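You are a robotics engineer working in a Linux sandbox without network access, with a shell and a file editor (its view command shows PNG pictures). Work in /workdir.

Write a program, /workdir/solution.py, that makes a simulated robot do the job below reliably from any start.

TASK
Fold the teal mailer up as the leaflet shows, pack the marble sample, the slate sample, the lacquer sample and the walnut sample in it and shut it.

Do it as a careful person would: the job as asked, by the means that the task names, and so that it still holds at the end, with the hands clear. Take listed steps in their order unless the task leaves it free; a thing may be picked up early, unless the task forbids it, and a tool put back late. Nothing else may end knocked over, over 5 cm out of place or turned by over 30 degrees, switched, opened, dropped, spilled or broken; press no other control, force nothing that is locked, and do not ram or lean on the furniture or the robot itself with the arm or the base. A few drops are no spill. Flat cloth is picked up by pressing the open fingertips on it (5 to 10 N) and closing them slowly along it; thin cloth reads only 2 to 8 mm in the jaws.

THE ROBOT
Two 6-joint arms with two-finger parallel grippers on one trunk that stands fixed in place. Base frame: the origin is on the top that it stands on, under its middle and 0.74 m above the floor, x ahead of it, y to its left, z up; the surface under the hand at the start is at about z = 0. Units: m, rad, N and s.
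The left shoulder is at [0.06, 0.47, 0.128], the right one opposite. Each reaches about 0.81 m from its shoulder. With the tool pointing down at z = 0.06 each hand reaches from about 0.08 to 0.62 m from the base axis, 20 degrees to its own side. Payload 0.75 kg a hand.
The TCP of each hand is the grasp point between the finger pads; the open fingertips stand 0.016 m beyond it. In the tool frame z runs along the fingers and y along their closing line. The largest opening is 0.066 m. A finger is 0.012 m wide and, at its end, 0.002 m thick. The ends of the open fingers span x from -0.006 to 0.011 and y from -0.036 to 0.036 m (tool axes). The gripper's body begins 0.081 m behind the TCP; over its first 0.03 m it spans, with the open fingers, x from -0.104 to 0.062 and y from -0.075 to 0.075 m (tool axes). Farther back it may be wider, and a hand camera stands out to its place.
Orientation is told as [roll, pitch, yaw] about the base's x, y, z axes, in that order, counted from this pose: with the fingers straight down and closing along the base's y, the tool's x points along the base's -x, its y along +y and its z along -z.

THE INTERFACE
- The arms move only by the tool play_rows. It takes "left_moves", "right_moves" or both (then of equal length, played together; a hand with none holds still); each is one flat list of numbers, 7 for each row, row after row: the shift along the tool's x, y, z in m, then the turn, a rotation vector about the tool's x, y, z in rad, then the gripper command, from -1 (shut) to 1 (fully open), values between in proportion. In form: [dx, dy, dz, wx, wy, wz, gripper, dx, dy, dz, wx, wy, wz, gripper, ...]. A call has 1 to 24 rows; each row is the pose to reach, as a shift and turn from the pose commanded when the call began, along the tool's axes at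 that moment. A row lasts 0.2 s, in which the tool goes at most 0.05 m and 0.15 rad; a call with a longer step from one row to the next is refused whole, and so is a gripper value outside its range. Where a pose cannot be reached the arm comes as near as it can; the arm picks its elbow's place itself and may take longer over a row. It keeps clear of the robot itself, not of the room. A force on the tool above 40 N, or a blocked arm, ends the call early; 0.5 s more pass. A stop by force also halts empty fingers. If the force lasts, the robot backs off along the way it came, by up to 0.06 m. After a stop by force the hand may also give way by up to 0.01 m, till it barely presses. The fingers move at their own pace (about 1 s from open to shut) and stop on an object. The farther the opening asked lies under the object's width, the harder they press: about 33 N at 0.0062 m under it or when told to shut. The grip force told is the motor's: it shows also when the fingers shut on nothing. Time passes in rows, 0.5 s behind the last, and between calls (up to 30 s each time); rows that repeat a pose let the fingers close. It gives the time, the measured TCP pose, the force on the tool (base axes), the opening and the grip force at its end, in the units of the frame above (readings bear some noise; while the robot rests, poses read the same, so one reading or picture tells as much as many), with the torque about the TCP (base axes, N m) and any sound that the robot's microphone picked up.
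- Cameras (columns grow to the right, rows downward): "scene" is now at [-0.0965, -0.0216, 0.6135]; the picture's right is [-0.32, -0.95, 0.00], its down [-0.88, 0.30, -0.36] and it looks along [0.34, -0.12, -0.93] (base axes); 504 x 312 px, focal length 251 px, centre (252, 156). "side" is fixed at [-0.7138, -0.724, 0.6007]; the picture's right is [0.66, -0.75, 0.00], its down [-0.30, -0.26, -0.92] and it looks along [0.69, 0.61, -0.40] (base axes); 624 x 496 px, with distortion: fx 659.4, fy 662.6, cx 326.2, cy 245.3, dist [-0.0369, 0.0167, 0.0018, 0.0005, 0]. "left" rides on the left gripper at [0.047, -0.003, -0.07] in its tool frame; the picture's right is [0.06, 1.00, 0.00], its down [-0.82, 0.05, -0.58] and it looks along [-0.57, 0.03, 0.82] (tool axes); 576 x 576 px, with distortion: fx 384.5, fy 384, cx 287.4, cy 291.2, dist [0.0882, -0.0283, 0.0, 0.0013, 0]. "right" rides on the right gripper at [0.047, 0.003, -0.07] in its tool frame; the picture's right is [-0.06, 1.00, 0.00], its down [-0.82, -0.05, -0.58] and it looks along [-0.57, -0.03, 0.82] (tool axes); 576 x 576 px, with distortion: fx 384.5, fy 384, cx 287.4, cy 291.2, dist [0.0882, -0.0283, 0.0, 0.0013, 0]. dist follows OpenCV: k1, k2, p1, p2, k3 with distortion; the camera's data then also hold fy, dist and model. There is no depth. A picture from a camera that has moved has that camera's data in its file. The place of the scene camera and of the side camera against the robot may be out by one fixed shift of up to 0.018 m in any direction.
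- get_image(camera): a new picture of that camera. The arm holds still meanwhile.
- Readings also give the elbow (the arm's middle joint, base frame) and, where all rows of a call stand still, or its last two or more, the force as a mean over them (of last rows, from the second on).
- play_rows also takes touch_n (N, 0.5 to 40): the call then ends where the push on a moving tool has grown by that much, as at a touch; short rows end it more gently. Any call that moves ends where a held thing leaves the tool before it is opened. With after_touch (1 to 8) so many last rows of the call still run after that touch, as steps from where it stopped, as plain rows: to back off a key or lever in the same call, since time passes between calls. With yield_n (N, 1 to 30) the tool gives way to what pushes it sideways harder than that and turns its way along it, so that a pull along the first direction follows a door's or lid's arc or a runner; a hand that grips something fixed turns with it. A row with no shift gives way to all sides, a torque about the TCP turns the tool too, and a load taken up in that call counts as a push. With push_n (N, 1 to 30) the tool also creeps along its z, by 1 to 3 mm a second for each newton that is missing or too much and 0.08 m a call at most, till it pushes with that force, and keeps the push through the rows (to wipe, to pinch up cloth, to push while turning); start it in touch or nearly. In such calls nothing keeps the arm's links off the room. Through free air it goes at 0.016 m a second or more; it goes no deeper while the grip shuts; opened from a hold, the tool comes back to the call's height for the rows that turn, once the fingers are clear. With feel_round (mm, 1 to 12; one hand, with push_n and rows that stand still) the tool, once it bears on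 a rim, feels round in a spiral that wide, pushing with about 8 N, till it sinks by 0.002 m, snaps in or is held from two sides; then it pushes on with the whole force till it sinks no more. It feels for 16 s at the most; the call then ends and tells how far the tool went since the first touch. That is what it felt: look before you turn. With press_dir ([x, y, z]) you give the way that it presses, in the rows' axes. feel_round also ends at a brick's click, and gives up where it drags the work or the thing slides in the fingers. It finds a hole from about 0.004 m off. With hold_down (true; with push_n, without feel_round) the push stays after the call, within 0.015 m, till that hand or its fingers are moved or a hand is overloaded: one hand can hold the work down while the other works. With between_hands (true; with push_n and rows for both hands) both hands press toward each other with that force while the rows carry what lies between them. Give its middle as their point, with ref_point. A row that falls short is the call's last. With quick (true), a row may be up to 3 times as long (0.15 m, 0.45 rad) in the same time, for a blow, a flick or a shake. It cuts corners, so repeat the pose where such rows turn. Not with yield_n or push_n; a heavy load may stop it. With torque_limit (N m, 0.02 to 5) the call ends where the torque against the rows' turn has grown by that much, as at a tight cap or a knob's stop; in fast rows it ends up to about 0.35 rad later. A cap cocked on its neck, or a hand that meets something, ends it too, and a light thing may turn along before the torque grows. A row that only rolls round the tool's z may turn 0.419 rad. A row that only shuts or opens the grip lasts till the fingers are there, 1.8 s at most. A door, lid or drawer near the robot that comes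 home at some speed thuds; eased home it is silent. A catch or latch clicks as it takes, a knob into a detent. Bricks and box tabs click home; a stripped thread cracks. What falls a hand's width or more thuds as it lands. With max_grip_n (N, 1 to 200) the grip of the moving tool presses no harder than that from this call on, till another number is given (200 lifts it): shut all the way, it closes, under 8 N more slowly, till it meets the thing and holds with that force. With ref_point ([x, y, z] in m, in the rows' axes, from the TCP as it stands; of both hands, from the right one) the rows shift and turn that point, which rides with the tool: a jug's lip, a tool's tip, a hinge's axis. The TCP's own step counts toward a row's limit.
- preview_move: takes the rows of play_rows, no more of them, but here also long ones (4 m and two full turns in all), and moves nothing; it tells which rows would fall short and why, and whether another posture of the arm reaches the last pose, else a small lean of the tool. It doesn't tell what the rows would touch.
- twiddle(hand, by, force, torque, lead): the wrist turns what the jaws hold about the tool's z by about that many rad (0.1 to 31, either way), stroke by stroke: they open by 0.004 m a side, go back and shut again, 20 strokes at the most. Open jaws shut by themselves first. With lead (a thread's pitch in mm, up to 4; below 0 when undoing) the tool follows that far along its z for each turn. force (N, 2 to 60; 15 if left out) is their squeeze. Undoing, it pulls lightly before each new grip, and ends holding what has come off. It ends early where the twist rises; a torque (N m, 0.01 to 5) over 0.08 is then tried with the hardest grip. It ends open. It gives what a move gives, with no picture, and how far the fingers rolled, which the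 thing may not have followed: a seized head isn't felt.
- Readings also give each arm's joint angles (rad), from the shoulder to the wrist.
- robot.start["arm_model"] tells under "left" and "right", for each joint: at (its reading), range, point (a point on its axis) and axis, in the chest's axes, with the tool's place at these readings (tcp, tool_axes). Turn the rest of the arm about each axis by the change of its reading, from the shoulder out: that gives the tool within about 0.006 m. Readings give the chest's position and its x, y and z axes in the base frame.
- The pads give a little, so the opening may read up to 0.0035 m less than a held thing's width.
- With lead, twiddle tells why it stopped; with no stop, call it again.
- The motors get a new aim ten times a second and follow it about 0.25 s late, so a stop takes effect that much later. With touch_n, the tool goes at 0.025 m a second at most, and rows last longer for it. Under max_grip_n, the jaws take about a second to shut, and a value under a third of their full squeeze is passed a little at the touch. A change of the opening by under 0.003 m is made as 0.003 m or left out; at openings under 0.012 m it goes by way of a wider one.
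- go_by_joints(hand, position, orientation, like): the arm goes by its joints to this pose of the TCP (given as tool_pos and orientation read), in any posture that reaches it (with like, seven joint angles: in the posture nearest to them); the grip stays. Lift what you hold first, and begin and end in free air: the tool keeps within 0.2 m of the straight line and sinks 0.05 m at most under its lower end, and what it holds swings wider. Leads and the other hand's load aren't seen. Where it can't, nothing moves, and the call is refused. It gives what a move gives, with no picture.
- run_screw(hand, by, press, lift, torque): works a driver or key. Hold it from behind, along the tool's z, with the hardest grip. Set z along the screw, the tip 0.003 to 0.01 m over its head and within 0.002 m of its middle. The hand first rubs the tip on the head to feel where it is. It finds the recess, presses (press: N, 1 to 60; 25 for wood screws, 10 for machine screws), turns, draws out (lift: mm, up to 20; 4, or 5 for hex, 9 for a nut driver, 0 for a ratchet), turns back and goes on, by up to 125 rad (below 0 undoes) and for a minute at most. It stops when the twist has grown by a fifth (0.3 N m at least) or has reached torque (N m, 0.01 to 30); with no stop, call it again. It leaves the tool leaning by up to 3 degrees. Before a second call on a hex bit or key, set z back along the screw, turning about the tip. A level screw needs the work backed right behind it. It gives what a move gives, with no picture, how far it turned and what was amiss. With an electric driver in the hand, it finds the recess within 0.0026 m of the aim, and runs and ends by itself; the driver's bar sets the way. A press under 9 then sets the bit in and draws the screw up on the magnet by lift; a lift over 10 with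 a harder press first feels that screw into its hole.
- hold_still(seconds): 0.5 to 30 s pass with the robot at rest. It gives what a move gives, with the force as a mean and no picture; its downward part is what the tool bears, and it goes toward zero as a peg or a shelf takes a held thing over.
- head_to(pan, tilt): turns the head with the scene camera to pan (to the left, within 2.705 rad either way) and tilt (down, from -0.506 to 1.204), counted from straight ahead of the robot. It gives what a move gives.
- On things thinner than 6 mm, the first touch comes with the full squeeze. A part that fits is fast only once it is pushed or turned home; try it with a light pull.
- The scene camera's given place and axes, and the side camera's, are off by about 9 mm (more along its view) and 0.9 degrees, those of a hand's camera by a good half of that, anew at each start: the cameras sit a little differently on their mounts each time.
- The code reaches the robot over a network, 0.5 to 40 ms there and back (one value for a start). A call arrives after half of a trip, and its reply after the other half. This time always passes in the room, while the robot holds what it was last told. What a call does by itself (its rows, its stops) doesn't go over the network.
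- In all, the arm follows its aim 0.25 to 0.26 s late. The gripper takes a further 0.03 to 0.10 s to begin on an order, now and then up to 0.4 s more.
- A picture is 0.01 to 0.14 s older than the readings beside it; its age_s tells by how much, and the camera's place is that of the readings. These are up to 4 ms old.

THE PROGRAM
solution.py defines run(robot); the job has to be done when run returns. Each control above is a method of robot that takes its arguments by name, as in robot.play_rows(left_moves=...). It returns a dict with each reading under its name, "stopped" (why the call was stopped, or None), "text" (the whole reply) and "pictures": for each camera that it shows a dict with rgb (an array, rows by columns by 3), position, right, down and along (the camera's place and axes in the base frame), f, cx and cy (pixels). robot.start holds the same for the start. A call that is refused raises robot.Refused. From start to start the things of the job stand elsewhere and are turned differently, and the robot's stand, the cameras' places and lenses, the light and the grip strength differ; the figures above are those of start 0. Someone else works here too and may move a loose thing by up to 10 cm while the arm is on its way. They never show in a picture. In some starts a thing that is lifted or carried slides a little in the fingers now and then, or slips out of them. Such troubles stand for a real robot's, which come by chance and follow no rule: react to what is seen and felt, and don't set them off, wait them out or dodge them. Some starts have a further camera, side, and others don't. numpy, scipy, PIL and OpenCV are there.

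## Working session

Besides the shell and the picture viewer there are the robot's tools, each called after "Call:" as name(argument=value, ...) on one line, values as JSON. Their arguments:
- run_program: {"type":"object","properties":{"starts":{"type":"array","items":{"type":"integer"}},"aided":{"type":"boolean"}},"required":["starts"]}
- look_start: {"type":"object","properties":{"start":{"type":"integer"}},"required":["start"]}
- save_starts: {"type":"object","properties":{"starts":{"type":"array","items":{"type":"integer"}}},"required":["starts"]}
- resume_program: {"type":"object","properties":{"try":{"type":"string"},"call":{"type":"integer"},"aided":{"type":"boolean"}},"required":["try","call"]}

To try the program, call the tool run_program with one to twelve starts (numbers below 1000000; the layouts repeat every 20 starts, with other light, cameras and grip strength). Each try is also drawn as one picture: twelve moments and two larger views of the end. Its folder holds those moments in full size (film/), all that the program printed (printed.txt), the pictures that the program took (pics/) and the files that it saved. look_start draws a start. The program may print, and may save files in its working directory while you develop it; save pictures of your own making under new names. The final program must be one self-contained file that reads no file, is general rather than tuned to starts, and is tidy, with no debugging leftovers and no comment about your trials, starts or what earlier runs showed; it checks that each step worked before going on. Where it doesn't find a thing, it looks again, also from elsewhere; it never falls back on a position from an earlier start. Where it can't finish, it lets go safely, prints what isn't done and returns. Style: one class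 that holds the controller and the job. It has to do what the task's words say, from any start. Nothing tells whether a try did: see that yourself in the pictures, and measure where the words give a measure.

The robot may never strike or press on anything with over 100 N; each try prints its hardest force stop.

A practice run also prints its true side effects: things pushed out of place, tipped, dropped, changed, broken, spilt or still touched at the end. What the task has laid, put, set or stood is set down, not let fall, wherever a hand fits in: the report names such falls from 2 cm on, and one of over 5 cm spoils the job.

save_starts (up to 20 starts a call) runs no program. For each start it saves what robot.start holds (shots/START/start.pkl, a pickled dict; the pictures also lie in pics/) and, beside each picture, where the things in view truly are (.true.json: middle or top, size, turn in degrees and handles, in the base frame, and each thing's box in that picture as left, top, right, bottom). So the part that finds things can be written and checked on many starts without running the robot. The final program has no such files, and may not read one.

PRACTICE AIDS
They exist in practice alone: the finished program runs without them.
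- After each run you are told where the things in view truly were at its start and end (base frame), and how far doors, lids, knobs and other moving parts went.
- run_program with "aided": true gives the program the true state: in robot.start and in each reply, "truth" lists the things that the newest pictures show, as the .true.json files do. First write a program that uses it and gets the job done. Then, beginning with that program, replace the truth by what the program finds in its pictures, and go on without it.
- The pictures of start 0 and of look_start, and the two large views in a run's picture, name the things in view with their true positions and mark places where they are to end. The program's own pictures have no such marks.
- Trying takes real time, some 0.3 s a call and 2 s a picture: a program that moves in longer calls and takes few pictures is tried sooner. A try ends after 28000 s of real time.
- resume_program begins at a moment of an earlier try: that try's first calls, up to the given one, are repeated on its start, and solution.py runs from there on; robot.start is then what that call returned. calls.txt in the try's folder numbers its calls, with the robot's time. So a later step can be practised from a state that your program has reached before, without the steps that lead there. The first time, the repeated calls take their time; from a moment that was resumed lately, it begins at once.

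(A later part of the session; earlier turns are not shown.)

```bash
cd /workdir; ls dev; wc -l dev/core1.py dev/model1.py dev/aid1.py dev/job2.py
```

```text
aid1.py
base0.py
base1.py
cal0.pkl
cal9.pkl
calfit.py
calfit2.py
core1.py
d1.py
dry.sh
exp14.py
exp16.py
exp18.py
exp19.py
exp20.py
exp21.py
exp22.py
exp25.py
exp26.py
exp27.py
exp28.py
exp29.py
exp31.py
exp32.py
exp33.py
fake.py
fit0.py
job1.py
job2.py
kin.py
lay.py
mk.sh
model1.py
p1.py
p2.py
p3.py
p4.py
p5.py
p6.py
p7.py
p8.py
p9.py
plan.py
trk.py
trk2.py
trk3.py
trk4.py
vis0.py
  161 dev/core1.py
   31 dev/model1.py
   52 dev/aid1.py
  149 dev/job2.py
  393 total
```

```bash
cd /workdir/dev; cat core1.py model1.py aid1.py
```

```text
import re
from types import SimpleNamespace
import cv2
import numpy as np
from scipy.spatial.transform import Rotation
A = np.array
rad, deg = np.radians, np.degrees
HANDS = ('left', 'right')
JOINTS = [0, 1, 3, 4, 5, 6]
FRICTION = A([.0045, .026, .008, 0., 0., .002])
STIFFNESS = A([95., 265., 200., 25., 45., 10.])
TIP = A([.005, 0., .016])
JAW = .066
X, Y, Z = np.eye(3)

def unit(v): return np.asarray(v, float) / np.linalg.norm(v)
def pose(rotation=np.eye(3), position=(0, 0, 0)):
    T = np.eye(4); T[:3, :3] = rotation; T[:3, 3] = position
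    return T
def shift(v): return pose(position=v)
def spin(v): return cv2.Rodrigues(np.asarray(v, float))[0]
def turn(axis, angle, point=(0, 0, 0)):
    R = spin(np.asarray(axis, float) * angle)
    return pose(R, point - R @ point)
def rotvec(R): return Rotation.from_matrix(R[:3, :3]).as_rotvec()
def inv(T): return pose(T[:3, :3].T, -T[:3, :3].T @ T[:3, 3])
def at(T, p): return np.asarray(p, float) @ T[:3, :3].T + T[:3, 3]
def gap(a, b): return np.r_[b[:3, 3] - a[:3, 3], rotvec(b[:3, :3] @ a[:3, :3].T)]
def blend(a, b, t):
    d = gap(a, b) * t
    return pose(spin(d[3:]) @ a[:3, :3], a[:3, 3] + d[:3])
def tool(point, along, closing, spot=TIP):
    z = unit(along); y = unit(closing - z * (z @ closing))
    R = np.c_[np.cross(y, z), y, z]
    return pose(R, point - R @ spot)
def lean(tilt, heading):
    t, h = rad(tilt), rad(heading)
    return A([np.sin(t) * np.cos(h), np.sin(t) * np.sin(h), -np.cos(t)])
def hand(point, tilt, heading, roll=0, finger=0.):
    along = lean(tilt, heading)
    return tool(point, along, spin(along * rad(roll)) @ lean(tilt + 90, heading), TIP + Y * finger)
def mm(*v): return A(v, float) / 1000
def place(x, y, yaw): return pose(spin(Z * rad(yaw)), (x, y, 0))
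def ramp(t, knots):
    knots = A(knots, float)
    return [np.interp(t, knots[:, 0], column) for column in knots.T[1:]]

class Core:
    def __init__(s, robot):
        s.robot, s.last, s.arm = robot, robot.start, {}
        chest = A(robot.start['chest position'])
        for h in HANDS:
            m = (robot.start.get('arm_model') or s.models)[h]
            axis = A(m['axis'])[JOINTS]
            s.arm[h] = SimpleNamespace(zero=A(m['at'])[JOINTS], range=A(m['range'])[JOINTS], point=A(m['point'])[JOINTS] + chest,
                axis=axis / np.linalg.norm(axis, axis=1)[:, None], home=pose(Rotation.from_matrix(A(m['tool_axes']).T).as_matrix(), m['tcp'] + chest),
                offset=np.zeros(6), mount=np.eye(4), slack=np.zeros(6), trim=np.zeros(6), lags=[], load=np.zeros(3), opening=s.last[h + '_grip_width'])
            s.resync(h)
    def fk(s, h, q):
        a = s.arm[h]; T = np.eye(4); P = np.empty((6, 3)); W = np.empty((6, 3))
        for i in range(6):
            P[i], W[i] = at(T, a.point[i]), T[:3, :3] @ a.axis[i]
            T = T @ turn(a.axis[i], q[i] - a.zero[i], a.point[i])
        T = T @ a.home
        return T, np.r_[np.cross(W, T[:3, 3] - P).T, W.T]
    def ik(s, h, goal, q):
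        w = A([1, 1, 1, .2, .2, .2]); lo, hi = s.arm[h].range.T
        for _ in range(40):
            T, J = s.fk(h, q); e = gap(T, goal) * w; J = J * w[:, None]
            if e @ e < 1e-9: break
            d = J.T @ np.linalg.solve(J @ J.T + 5e-5 * np.eye(6), e)
            q = np.clip(q + d * min(1, .4 / max(abs(d).max(), 1e-9)), lo, hi)
        return q, np.sqrt(e @ e)
    def read(s, h):
        return pose(Rotation.from_euler('xyz', s.last[h + '_orientation']).as_matrix() @ np.diag([-1., 1, -1]), s.last[h + '_tool_pos'])
    def joints(s, h): return s.ik(h, s.read(h), A(s.last[h + '_joint angles'])[JOINTS])[0]
    def where(s, h): return s.fk(h, s.joints(h) + s.arm[h].offset)[0]
    def resync(s, h):
        a = s.arm[h]; a.aim = s.read(h); a.q = s.joints(h); a.goal = s.where(h); a.slack = np.zeros(6); a.trim = np.zeros(6); a.load = np.zeros(3)
    def line(s, h, goal, opening=None, start=None, step=.035, load=None):
        a = s.arm[h]; start = a.goal if start is None else start; d = gap(start, goal)
        n = max(1, int(np.ceil(max(np.linalg.norm(d[:3]) / step, np.linalg.norm(d[3:]) / min(.11, step * 8)))))
        return [(blend(start, goal, k / n), opening, load) for k in range(1, n + 1)]
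    def aims(s, h, path):
        a = s.arm[h]; out = []
        for T, opening, load in path:
            q, miss = s.ik(h, T, a.q + a.offset)
            s.miss = max(getattr(s, 'miss', 0), miss)
            a.load = a.load if load is None else A(load, float)
            a.opening = a.opening if opening is None else opening
            J = s.fk(h, q)[1]; strain = J[:3].T @ a.load / STIFFNESS
            q = q - a.offset
            a.trim *= np.exp(-abs(q - a.q) / .03)
            a.slack = np.clip(a.slack + (q - a.q) / .004, -1, 1); a.q, a.goal = q, T
            a.drag = FRICTION * a.slack
            a.drag[1] *= max(.15, np.hypot(*(at(T, -.2 * Z) - a.point[1])[:2]) - .05)
            weight = A([w * (np.exp(-((q - p) ** 2) @ [1, 6, 3, 3, 2, .3] / .8) + .02) for p, w, _ in a.lags]).reshape(-1, 6)
            bias = (weight * A([r for _, _, r in a.lags]).reshape(-1, 6)).sum(0) / (weight.sum(0) + .3)
            a.lead = a.drag + bias + a.trim + strain
            out.append((s.fk(h, q + a.lead)[0], a.opening))
        return out
    def play(s, **paths):
        n = max(map(len, paths.values()))
        aims = {h: [(s.arm[h].aim, None)] + s.aims(h, p + p[-1:] * (n - len(p))) for h, p in paths.items()}
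        rows = {h: [] for h in aims}
        for k in range(n):
            d = A([gap(p[k][0], p[k + 1][0]) for p in aims.values()])
            m = 1 + int(max(np.linalg.norm(d[:, :3], axis=1).max() / .048, np.linalg.norm(d[:, 3:], axis=1).max() / .145))
            for h, p in aims.items(): rows[h] += [(blend(p[k][0], p[k + 1][0], j / m), p[k + 1][1]) for j in range(1, m + 1)]
        for i in range(0, len(rows[h]), 24):
            moves = {}
            for h in rows:
                back = inv(s.arm[h].aim); moves[h + '_moves'] = flat = []
                for T, opening in rows[h][i:i + 24]:
                    D = back @ T; flat += [*D[:3, 3].tolist(), *rotvec(D).tolist(), float(np.clip(2 * opening / JAW - 1, -1, 1))]
                s.arm[h].aim = T
            s.last = s.robot.play_rows(**moves); s.called()
            notes = [l for l in s.last['text'].split('\n') if 'short' in l or 'stopped' in l or l.split(':')[0] not in s.last and not l.startswith(('stops so far', 'head'))]
            if s.miss > .002: print('   ik miss', round(s.miss, 3)); s.miss = 0
            if notes: print('   TEXT', ' | '.join(notes)[:500])
            if s.last['stopped'] or 'short' in s.last['text']:
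                for h in (HANDS if s.last['stopped'] else rows): s.resync(h)
                return False
        return True
    def called(s): pass
    def learn(s, h, before):
        a = s.arm[h]; q = s.joints(h); lag = a.q + a.lead - q - a.drag
        moved = (abs(q - before) > .004) & ((q - before) * a.slack > 0) | (FRICTION == 0)
        if abs(lag).max() < .06: a.lags = a.lags[-60:] + [(q, moved * 1., lag)]
    def settle(s, h, tolerance=.0012, tries=3):
        a = s.arm[h]
        for k in range(tries):
            if np.linalg.norm(gap(s.where(h), a.goal)[:3]) < tolerance: return
            e = a.q - s.joints(h); back = (e * a.slack < 0) & (abs(e) > .002) & (FRICTION > 0)
            a.slack = np.where(back, np.sign(e), a.slack)
            a.trim = np.where(back, 0, a.trim + np.where((e * a.slack > 0) | (FRICTION == 0), .8 * e, 0))
            s.play(**{h: [(a.goal, None, None)]})
    def insist(s, h, tolerance=.0012, tries=3):
        a = s.arm[h]
        for _ in range(tries):
            if np.linalg.norm(gap(s.where(h), a.goal)[:3]) < tolerance: return
            a.trim += .9 * (a.q - s.joints(h))
            s.play(**{h: [(a.goal, None, None)]})
    def go(s, h, goal, opening=None, step=.035, exact=False, load=None, hold=0):
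        p = s.line(h, goal, opening, step=step, load=load); before = s.joints(h)
        ok = s.play(**{h: p + p[-1:] * hold})
        if ok and exact is not None and not s.arm[h].load.any(): s.learn(h, before)
        if ok and exact: s.settle(h)
        return ok
    def posture(s, h, goal):
        shoulder = s.arm[h].point[0]; wrist = at(goal, -.2 * Z) - shoulder
        waist = np.arctan2(wrist[1], wrist[0]) * s.arm[h].axis[0][2]
        found = [s.ik(h, goal, A([waist, .2, 1.9, 0, 1., roll])) for roll in (0, -2, 2)]
        return min(found, key=lambda f: f[1] * 1e3 + abs(f[0][3]) + (f[0][4] < 0))[0]
    def swing(s, h, goal, opening=None):
        a = s.arm[h]; start, end = a.q + a.offset, s.posture(h, goal)
        n = 1 + int(max(abs(end - start) * [12, 12, 10, 7, 7, 6]))
        return s.play(**{h: [(s.fk(h, start + (end - start) * k / n)[0], opening, (0, 0, 0)) for k in range(1, n + 1)]})
    def wait(s, seconds):
        while seconds > 0:
            s.last = s.robot.hold_still(seconds=min(seconds, 30)); seconds -= 30; s.called()
CARD = .003
SIDE = {'left': 1, 'right': -1}

def panels():
    both = lambda half: half + [(u, -v) for u, v in half[::-1]]
    table = {
        'base': (None, (0, 0), Y, both([(61.5, 98.3), (-61.3, 98.3)])),
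        'front wall': ('base', (-61.3, 0), Y, both([(-61.3, 95), (-124, 95), (-124, 11), (-117, 8), (-113, 2)])),
        'back wall': ('base', (61.5, 0), -Y, both([(124.6, 95), (61.5, 95)])),
        'lid': ('back wall', (124.6, 0), -Y, both([(244.1, 87), (124.6, 87)])),
        'tuck flap': ('lid', (244.1, 0), -Y, both([(302, 65), (299.5, 74), (293, 80.5), (284, 83), (244.1, 83)]))}
    ear = [(122, 95), (120.5, 129), (107, 152), (64.5, 152), (64.5, 95)]
    for side, k in SIDE.items():
        for name, parent, v, outline in (
                ('front ear', 'front wall', 95, [(-u, v) for u, v in ear[::-1]]),
                ('back ear', 'back wall', 95, ear),
                ('lid wing', 'lid', 87, [(238, 87), (220, 141), (177, 141), (160, 131), (147, 120), (136, 108), (128, 95), (127, 87)]),
                ('outer wall', 'base', 98.3, [(62, 98.3), (62, 161.3), (-62, 161.3), (-62, 98.3)]),
                ('wall top', side + ' outer wall', 161.3, [(60, 161.3), (60, 168.1), (-60, 168.1), (-60, 161.3)]),
                ('inner wall', side + ' wall top', 168.1, [(59, 168.1), (56, 226), (-56, 226), (-59, 168.1)])):
            table[side + ' ' + name] = (parent, (0, k * v), k * X, [(u, k * v) for u, v in outline[::k]])
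    return {name: SimpleNamespace(parent=parent, hinge=A([u, v, 1.5]) / 1000, axis=axis, outline=A(outline) / 1000)
            for name, (parent, (u, v), axis, outline) in table.items()}

PANELS = panels()

def unfold(place, angles):
    frames = {'base': place}
    for name, p in PANELS.items():
        if p.parent: frames[name] = frames[p.parent] @ turn(p.axis, rad(angles.get(name, 0.)), p.hinge)
    return frames
import builtins, pickle, os
np.set_printoptions(precision=4,suppress=True,linewidth=200)
_log=open('log.txt','w'); _rec=open('rec.pkl','wb')
def print(*a): builtins.print(*a,file=_log,flush=True)
CAL={0:{'left':[5.79,-1.42,2.98,-26.11,4.34,28.68],'right':[4.56,2.76,-5.64,-19.31,18.48,-22.24]}}
class Aid(Core):
    def __init__(s,robot,resume=None):
        s.n=0; s.T={t['name']:t for t in robot.start.get('truth',[])}
        if resume:
            d=pickle.load(open('/workdir/runs/%s/state_%s.pkl'%resume,'rb')); s.__dict__.update(d); s.robot=robot
        else:
            Core.__init__(s,robot)
            for h in HANDS: s.arm[h].offset=A(CAL[0][h])/1000; s.resync(h)
    def called(s):
        s.n+=1
        for l in s.last['text'].split('\n'):
            if re.search('sound|click|heard|thud',l) and l is not getattr(s,'heard',0) and (l,s.last['time_s'])!=getattr(s,'heard',0): print('   SOUND',s.last['time_s'],l[:150]); s.heard=(l,s.last['time_s'])
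        for h in HANDS:
            a=s.arm[h]; pickle.dump((s.n,h,s.joints(h),a.q,a.slack,a.load,getattr(a,'lead',0),s.last[h+'_wrist_force'],s.last[h+'_moment']),_rec); _rec.flush()
    def mark(s,name):
        s.wait(0.5)
        d={k:v for k,v in s.__dict__.items() if k!='robot'}; d['last']={k:v for k,v in s.last.items() if k!='pictures'}
        pickle.dump(d,open('state_%s.pkl'%name,'wb')); print('MARK',name,'call',s.n,'t',s.last['time_s'])
    def show(s,h,tag=''):
        T=s.where(h); e=gap(s.arm[h].goal,T)
        print(tag,h[0],'tip',at(inv(s.B),at(T,TIP))*1000//.1/10,'err',(e[:3]*1000).round(1),deg(e[3:]).round(1),'F',s.last[h+'_wrist_force'],'w',s.last[h+'_grip_width'],'q',s.arm[h].q.round(2))
    def tr(s,tag='',cams=('scene',)):
        T={}
        for c in cams:
            r=s.robot.get_image(camera=c); s.called()
            for t in r['truth']: T[t['name']]=t
        s.T.update(T); s.ang={n[12:]:t['now'] for n,t in s.T.items() if 'now' in t and 'mailer' in n}
        m=s.T['teal mailer']
        if 'teal mailer' in T:
            s.B=pose(spin(Z*rad(m['yaw']+90)),[*m['centre'][:2],0])
            F=unfold(np.eye(4),s.ang); P=[((0,0),m['centre'])]
            for n,p in PANELS.items():
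                t=T.get('teal mailer '+n)
                if t and n not in('base',) and 'ear' not in n and 'wing' not in n and (p.parent=='base' or 'teal mailer '+p.parent in T and abs(s.ang.get(p.parent,0))<1): P.append((at(F[n],p.hinge)[:2],t['pivot']))
            a=A([complex(*p[0]) for p in P]); b=A([complex(*p[1][:2]) for p in P])
            r=((b-b.mean())*np.conj(a-a.mean())).sum()+.001*np.exp(1j*rad(m['yaw']+90)); r/=abs(r); o=b.mean()-r*a.mean()
            s.B=pose(spin(Z*np.angle(r)),[o.real,o.imag,0])
        print('TR',tag,'t',s.last['time_s'],m['centre'] if 'teal mailer' in T else '?',round(deg(rotvec(s.B)[2]),1),'tilt',m.get('tilt'),{''.join(w[:2] if w in('wall','wing') else w[0] for w in n[12:].split()):t['now'] for n,t in T.items() if 'now' in t and 'mailer' in n and abs(t['now'])>0.5})
    def head(s,pan,tilt):
        s.last=s.robot.head_to(pan=pan,tilt=tilt); s.called()
    def press(s,h,goal,force):
        """down onto a surface at goal, then bear on it"""
        s.go(h,shift(Z*.012)@goal,exact=True)
        s.go(h,shift(-Z*.001)@goal,step=.005,load=[0,0,-6]); s.show(h,'touch')
        z=s.where(h)[2,3]-goal[2,3]
        s.go(h,shift(Z*z)@goal,load=[0,0,-force],hold=1); s.show(h,'press')
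        return z
```

```bash
cd /workdir/dev; cat job2.py; cat exp33.py; cat mk.sh dry.sh
```

```text
CREASE = 2.4
WIDE = .06
def touching(point, normal, tilt, heading, roll, opening=0.):
    T = hand(point, tilt, heading, roll); n = -T[:3, :3].T @ normal
    return T @ shift(-A([.006 * np.tanh(3 * n[0]), (opening / 2 + .002) * np.tanh(3 * n[1]), 0]))
class Job(Aid):
    def look(s, tag='', cams=('scene',)): s.tr(tag, cams)
    def travel(s, h, goal, opening=0., rise=.07, back=.03):
        a = s.arm[h]
        s.go(h, shift(Z * rise) @ a.goal, load=(0, 0, 0), exact=None)
        s.swing(h, shift(Z * rise) @ goal @ shift(-Z * back), opening)
    def bear(s, h, goal, force):
        s.go(h, shift(Z * .012) @ goal, exact=True)
        s.go(h, shift(-Z * .001) @ goal, step=.005, load=(0, 0, -6))
        z = s.where(h)[2, 3] - goal[2, 3]
        load = 6
        while True:
            load = min(force, load + 6, load + (34 - np.linalg.norm(s.last[h + '_wrist_force'])) / 1.5)
            s.go(h, shift(Z * z) @ goal, load=(0, 0, -load))
            if load >= force or np.linalg.norm(s.last[h + '_wrist_force']) > 30: break
        s.show(h, 'bear %.0f z %.1f' % (load, z * 1000))
        return z
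    def hold(s, h, u, v, tilt, heading, force=15, roll=-90, opening=WIDE, travel=True, **way):
        goal = s.B @ touching(mm(u, v, 3), Z, tilt, heading, roll, opening)
        if travel: s.travel(h, goal, opening, **way)
        s.bear(h, goal, force); s.ease(h)
    def ease(s, h):
        a = s.arm[h]; a.slack = np.zeros(6); a.trim = (s.joints(h) - a.q) * (FRICTION > .003); s.play(**{h: [(a.goal, None, None)]}); s.show(h, 'eased')
    def slide(s, target, hands=HANDS, force=8, tries=3):
        before = {h: s.arm[h].load.copy() for h in hands}
        for _ in range(tries):
            if len(hands) == 1: target = pose(s.B[:3, :3], target[:3, 3])
            d = gap(s.B, target)
            if np.linalg.norm(d[:2]) < .009 and abs(d[5]) < .06: break
            end = blend(s.B, target, 1.2); paths = {}
            n = 2 + int(max(np.linalg.norm(d[:3]) / .012, abs(d[5]) / .05))
            for h in hands:
                G = inv(s.B) @ shift(gap(s.arm[h].goal, s.where(h))[:3] * (1, 1, 0)) @ s.arm[h].goal
                way = at(end @ G, TIP) - at(s.B @ G, TIP); way /= max(np.linalg.norm(way), .01)
                paths[h] = [(blend(s.B, end, k / n) @ G, None, force * (.6 * way - Z)) for k in range(1, n + 1)] + [(end @ G, None, -force * Z)]
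            s.play(**paths); s.look('slid')
            for h in hands: s.show(h, 'slid')
        s.play(**{h: [(s.arm[h].goal, None, before[h])] for h in hands})
    def pry(s, h, name, edge, tilt, heading, roll, push, top, travel=True):
        p = PANELS[name]; inward = np.cross(p.axis, Z); radius = (p.hinge - edge) @ inward + .003 * ('inner' in name); R = s.B[:3, :3]
        P = lambda point: s.B @ hand(point, tilt, heading, roll, -(JAW / 2 + .001) * np.cos(rad(roll)))
        start = P(edge - inward * .012)
        if travel: s.travel(h, start, JAW)
        z = s.bear(h, start, 5)
        s.go(h, P(edge + Z * z), step=.005, load=R @ (push * inward - 5 * Z)); s.show(h, 'slid')
        rows = []
        for t in rad(np.arange(0, top + 1, 2.)):
            out, up = -inward * np.cos(t) + Z * np.sin(t), inward * np.sin(t) + Z * np.cos(t)
            rows.append((P(edge + Z * z + (inward + out) * radius), None, R @ (-push * out + .2 * push * up * min(1, 3 * t))))
        s.play(**{h: rows}); s.show(h, 'pried'); s.look('pried', ('scene', h))
        s.go(h, shift(R @ (-inward * .025)) @ s.arm[h].goal, load=(0, 0, 0), exact=None)
        return z
    def ear_grip(s, B, wall, ear, slant, finger=0.):
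        F = unfold(B, {'back wall': wall, 'right back ear': ear})['right back ear']
        return F @ tool(mm(104, -113, 1.5), A([-np.sin(rad(slant)), np.cos(rad(slant)), 0]), Z, TIP + Y * finger)
    def raise_back_wall(s):
        s.go('left', s.arm['left'].goal, load=(0, 0, -15))
        s.pry('right', 'right back ear', mm(92, -152, 0), 49, 112, 0, 5, 52); s.look('off', ('scene', 'right'))
        if s.ang['right back ear'] < 10: return
        w = JAW; P = lambda v: s.B @ hand(mm(104, v, 4), 47, 112, 0, -w / 2 - .001)
        s.go('right', P(-170), w, exact=True); s.go('right', P(-122), step=.008)
        s.go('right', s.ear_grip(s.B, 0, 52, 15, -w / 2 - .002), step=.008)
        s.play(right=[(s.ear_grip(s.B, 0, 52, 15, -k * (w / 2 + .002)), w * k, None) for k in (.85, .7, .55, .4, .25, .1, 0, 0, 0)]); s.show('right', 'grip')
        s.mark('gripped')
        s.turn_by_ear()
    def swing_wall(s, first, last, rest, way, end=None, force=None):
        left, right = [], []; start = s.B; end = start if end is None else end; holder = inv(start) @ s.arm['left'].goal
        drag = gap(start, end)[:3]; drag /= max(np.linalg.norm(drag), .02)
        n = 3 + int(max(abs(last - first) / 5, np.linalg.norm(gap(start, end)[:3]) / .01))
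        for k in np.linspace(0, 1, n):
            t = first + (last - first) * k; B = blend(start, end, k); F = unfold(B, {'back wall': t})['back wall']
            left.append((B @ holder, None, force and force * (.6 * drag * (k < 1) - Z)))
            push = CREASE * .19 * rad(np.clip(t - rest, 0, .43 * t + 6)) / .052
            right.append((s.ear_grip(B, t, *ramp(t, way)), None, push * (F[:3, 2] - .5 * F[:3, 0]) + 2 * drag * (k < 1)))
        s.play(right=right, **({'left': left} if force else {})); s.B = end; s.show('right', 'swung %d' % last)
    def turn_by_ear(s):
        s.swing_wall(0, 90, 0, [(0, 52, 15), (15, 46, 20), (30, 34, 26), (45, 16, 33), (60, 0, 37), (75, -12, 40), (90, -20, 42)]); s.look('90', ('scene', 'right'))
        way = [(50, -12, 38), (90, -20, 42), (141, -22, 48)]
        s.swing_wall(90, 52, 50, way)
        s.swing_wall(52, 52, 50, way, place(.185, .2, 0), 7); s.look('carried')
        s.hold('left', -108, -50, 44, 0, 12, 180, 0, rise=.02, back=0); s.look('held'); s.mark('held')
        s.swing_wall(52, 141, 50, way); s.look('141', ('scene', 'right'))
        s.insist('right'); s.wait(8); s.show('right'); s.show('left'); s.look('dwelt', ('scene', 'right'))
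        s.swing_wall(141, 85, 85, way); s.look('back')
        s.go('right', s.arm['right'].goal, .03, hold=2); s.look('open', ('scene', 'right'))
        s.go('right', s.arm['right'].goal @ shift(-Z * .05)); s.go('right', shift(-Y * .05) @ s.arm['right'].goal, 0); s.look('released', ('scene', 'right'))
    def pusher(s, name, spot, knots, angle):
        F = unfold(np.eye(4), {**s.ang, name: angle})[name]
        local = at(F, mm(*spot, 0)); local[2] = max(local[2], .006)
        return s.B @ touching(local, -F[:3, 2], *ramp(angle, knots))
    def crease(s, h, name, spot, knots, start, target, top):
        p = PANELS[name]; radius = abs((p.hinge - mm(*spot, 0)) @ np.cross(p.axis, Z)); length = np.ptp(p.outline @ p.axis[:2])
        for attempt in range(3):
            rest = s.ang[name]
            def row(t, bend):
                normal = unfold(s.B, {**s.ang, name: t})[name][:3, 2]
                return s.pusher(name, spot, knots, t), None, normal * CREASE * length * rad(np.clip(bend, 0, .42 * t + 5)) / radius
            s.play(**{h: [row(t, t - rest) for t in np.linspace(start, top, 2 + int((top - start) / 6))]}); s.show(h, 'swept')
            s.insist(h); s.wait(5); s.insist(h); s.wait(4); s.show(h, 'dwelt'); s.look('at %.0f' % top, ('scene', h))
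            start = .63 * top - 22
            s.play(**{h: [row(t, t - start - 18) for t in np.linspace(top, start, 10)]}); s.look('rest ' + name, ('scene', h))
            if s.ang[name] > target - 3 or s.ang[name] < target - 25 or s.arm[HANDS[h == 'left']].load[2] == 0: return
            top += (target - s.ang[name]) / .63
    def front_wall(s):
        s.slide(place(.25, .21, 0), ['left'])
        s.swing('right', shift(s.B[:3, :3] @ mm(0, -80, 80)) @ s.B @ hand(mm(22, -112, 4), 42, 95, 0))
        s.hold('right', 22, -112, 42, 95, 22, 0, 0, travel=False); s.look('held')
        s.pry('left', 'front wall', mm(-124, -72, 0), 54, -6, 180, 9, 50); s.look('front off', ('scene', 'left'))
        if s.ang['front wall'] < 5: return
        knots = [(0, 45, -6, 180), (100, 45, -6, 180), (146, 32, -6, 180)]; spot = (-113, -72)
        s.go('left', shift(s.B[:3, :3] @ mm(-22, 0, 0)) @ s.pusher('front wall', spot, knots, 5), 0, exact=True)
        s.crease('left', 'front wall', spot, knots, 5, 85, 140)
        s.go('left', shift(s.B[:3, :3] @ mm(-30, 0, 50)) @ s.arm['left'].goal)
    EARS = {'right back ear': [(-25, 57, 45, -100), (138, 38, 36, -114)], 'right front ear': [(-25, 32, 66, -88), (138, 23, 75, -106)],
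            'left back ear': [(-25, 48, -51, -81), (138, 36, -52, -74)], 'left front ear': [(-25, 0, -33, -5), (138, 13, -51, -50)]}
    def fold_ear(s, h, end):
        name = '%s %s ear' % (h, end); k = SIDE[h]; knots = s.EARS[name]; R = s.B[:3, :3]
        spot = (92 if end == 'back' else -92, k * 141); start = s.ang[name] - 22
        goal = s.pusher(name, spot, knots, start)
        s.go(h, shift(R @ mm(0, k * 20, 60)) @ s.arm[h].goal, load=(0, 0, 0), exact=None)
        s.swing(h, shift(R @ mm(0, k * 50, 45)) @ goal, 0)
        s.go(h, shift(R @ mm(0, k * 30, 0)) @ goal); s.go(h, goal, exact=True)
        s.crease(h, name, spot, knots, start, 72, 125)
    def chain(s, k, outer, total, reach):
        way = lambda t: A([0, k * np.cos(rad(t)), np.sin(rad(t))])
        corner = mm(0, k * 98.3, 1.5) + .063 * way(outer) + .0068 * way(outer + total / 2)
        return corner + reach * way(outer + total) + .0015 * way(outer + total - 90), way(outer + total + 90)
    def roller(s, h, outer, total, reach, tilt, forward, opening):
        k = SIDE[h]; point, normal = s.chain(k, outer, total, reach / 1000); point[0] = -.02; w = opening / 1000
        along = lean(tilt, -90 * k) * np.cos(rad(forward)) + X * np.sin(rad(forward))
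        hinge = mm(0, k * 98.3, 1.5); moment = lambda t: CREASE * .122 * rad(min(t, .43 * t + 6))
        push = normal * min(moment(total / 2) / (reach / 1000), 8) if outer > 85 else normal * moment(outer) / .1
        short = moment(outer) - k * np.cross(point - hinge, push)[0]
        push = push - k * Y * max(short, 0) / .035 * (outer > 85)
        return s.B @ tool(point, along, lean(tilt + 90, -90 * k), TIP + Y * w / 2), w, s.B[:3, :3] @ push
    def side_wall(s, h):
        k = SIDE[h]; R = s.B[:3, :3]
        way = A([(0, 25, 46, 36, 0, 0), (10, 32, 44, 42, 0, 0), (30, 36, 42, 52, 0, 15), (65, 48, 40, 56, 8, 45), (90, 70, 40, 40, 16, 60),
                 (90, 110, 38, 16, 24, 46), (90, 150, 38, 5, 25, 28), (90, 180, 38, 2, 25, 10)], float)
        first = s.roller(h, *way[0])[0]
        s.go(h, shift(R @ mm(0, k * 28, 0)) @ first, 0, exact=True); s.go(h, first, step=.008); s.look('under', ('scene', h))
        for a, b in zip(way, way[1:]):
            s.play(**{h: [s.roller(h, *(a + (b - a) * t)) for t in np.linspace(0, 1, 7)[1:]]}); s.show(h, str(b)); s.look('', ('scene', h))
        s.go(h, s.arm[h].goal, 0, hold=4); s.show(h, 'pinched'); s.look('pinched', ('scene', h))
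def run(robot):
    s=Job(robot,('032_start0','front')); s.look('start')
    s.hold('left',-10,45,30,-90,14,0,0)
    s.go('right',shift(mm(0,-30,50))@s.arm['right'].goal,load=(0,0,0))
    s.slide(place(.275,.215,0),['left']); s.ease('left')
    s.fold_ear('right','back'); s.fold_ear('right','front'); s.mark('ears')
    if min(s.ang['right back ear'],s.ang['right front ear'])<50: return
    s.pry('right','right inner wall',mm(-25,-226,0),49,90,0,5,64); s.look('side off',('scene','right'))
    s.slide(place(.27,.19,0),['left']); s.ease('left'); s.mark('pried')
    s.side_wall('right'); s.mark('pinched')
    s.go('right',s.arm['right'].goal,.03,hold=2); s.look('let go',('scene','right'))
FAKE={'start':{'B':(.262,.209,0),'back wall':76,'front wall':85,'right back ear':-4,'right front ear':-2},'slid':[{'B':(.275,.215,0)},{'B':(.27,.19,0)}],'rest right back ear':{'right back ear':74},'rest right front ear':{'right front ear':74},'side off':{'right wall top':14,'right inner wall':14}}
#!/bin/sh
cd /workdir/dev; cat core1.py model1.py aid1.py job2.py "$@" > ../solution.py
#!/bin/sh
./mk.sh $1; ALL=1 python3 fake.py 2>&1 | python3 -c "
import sys,re
last=None
for l in sys.stdin:
    l=l.rstrip()
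    if l.startswith('CLEAR'):
        head=' '.join(l.split()[2:3]); its=[m for m in re.findall(r'[lr](?:arm)?[:/][^=]*=-?\d+',l.split(head,1)[1]) if not re.match('[lr]:f[+-]/',m) or int(m.split('=')[1])<-4]
        if not its: continue
        l=head+' '+' '.join(its)
    if l!=last: print(l[:170])
    last=l
" | head -${2:-40}
```

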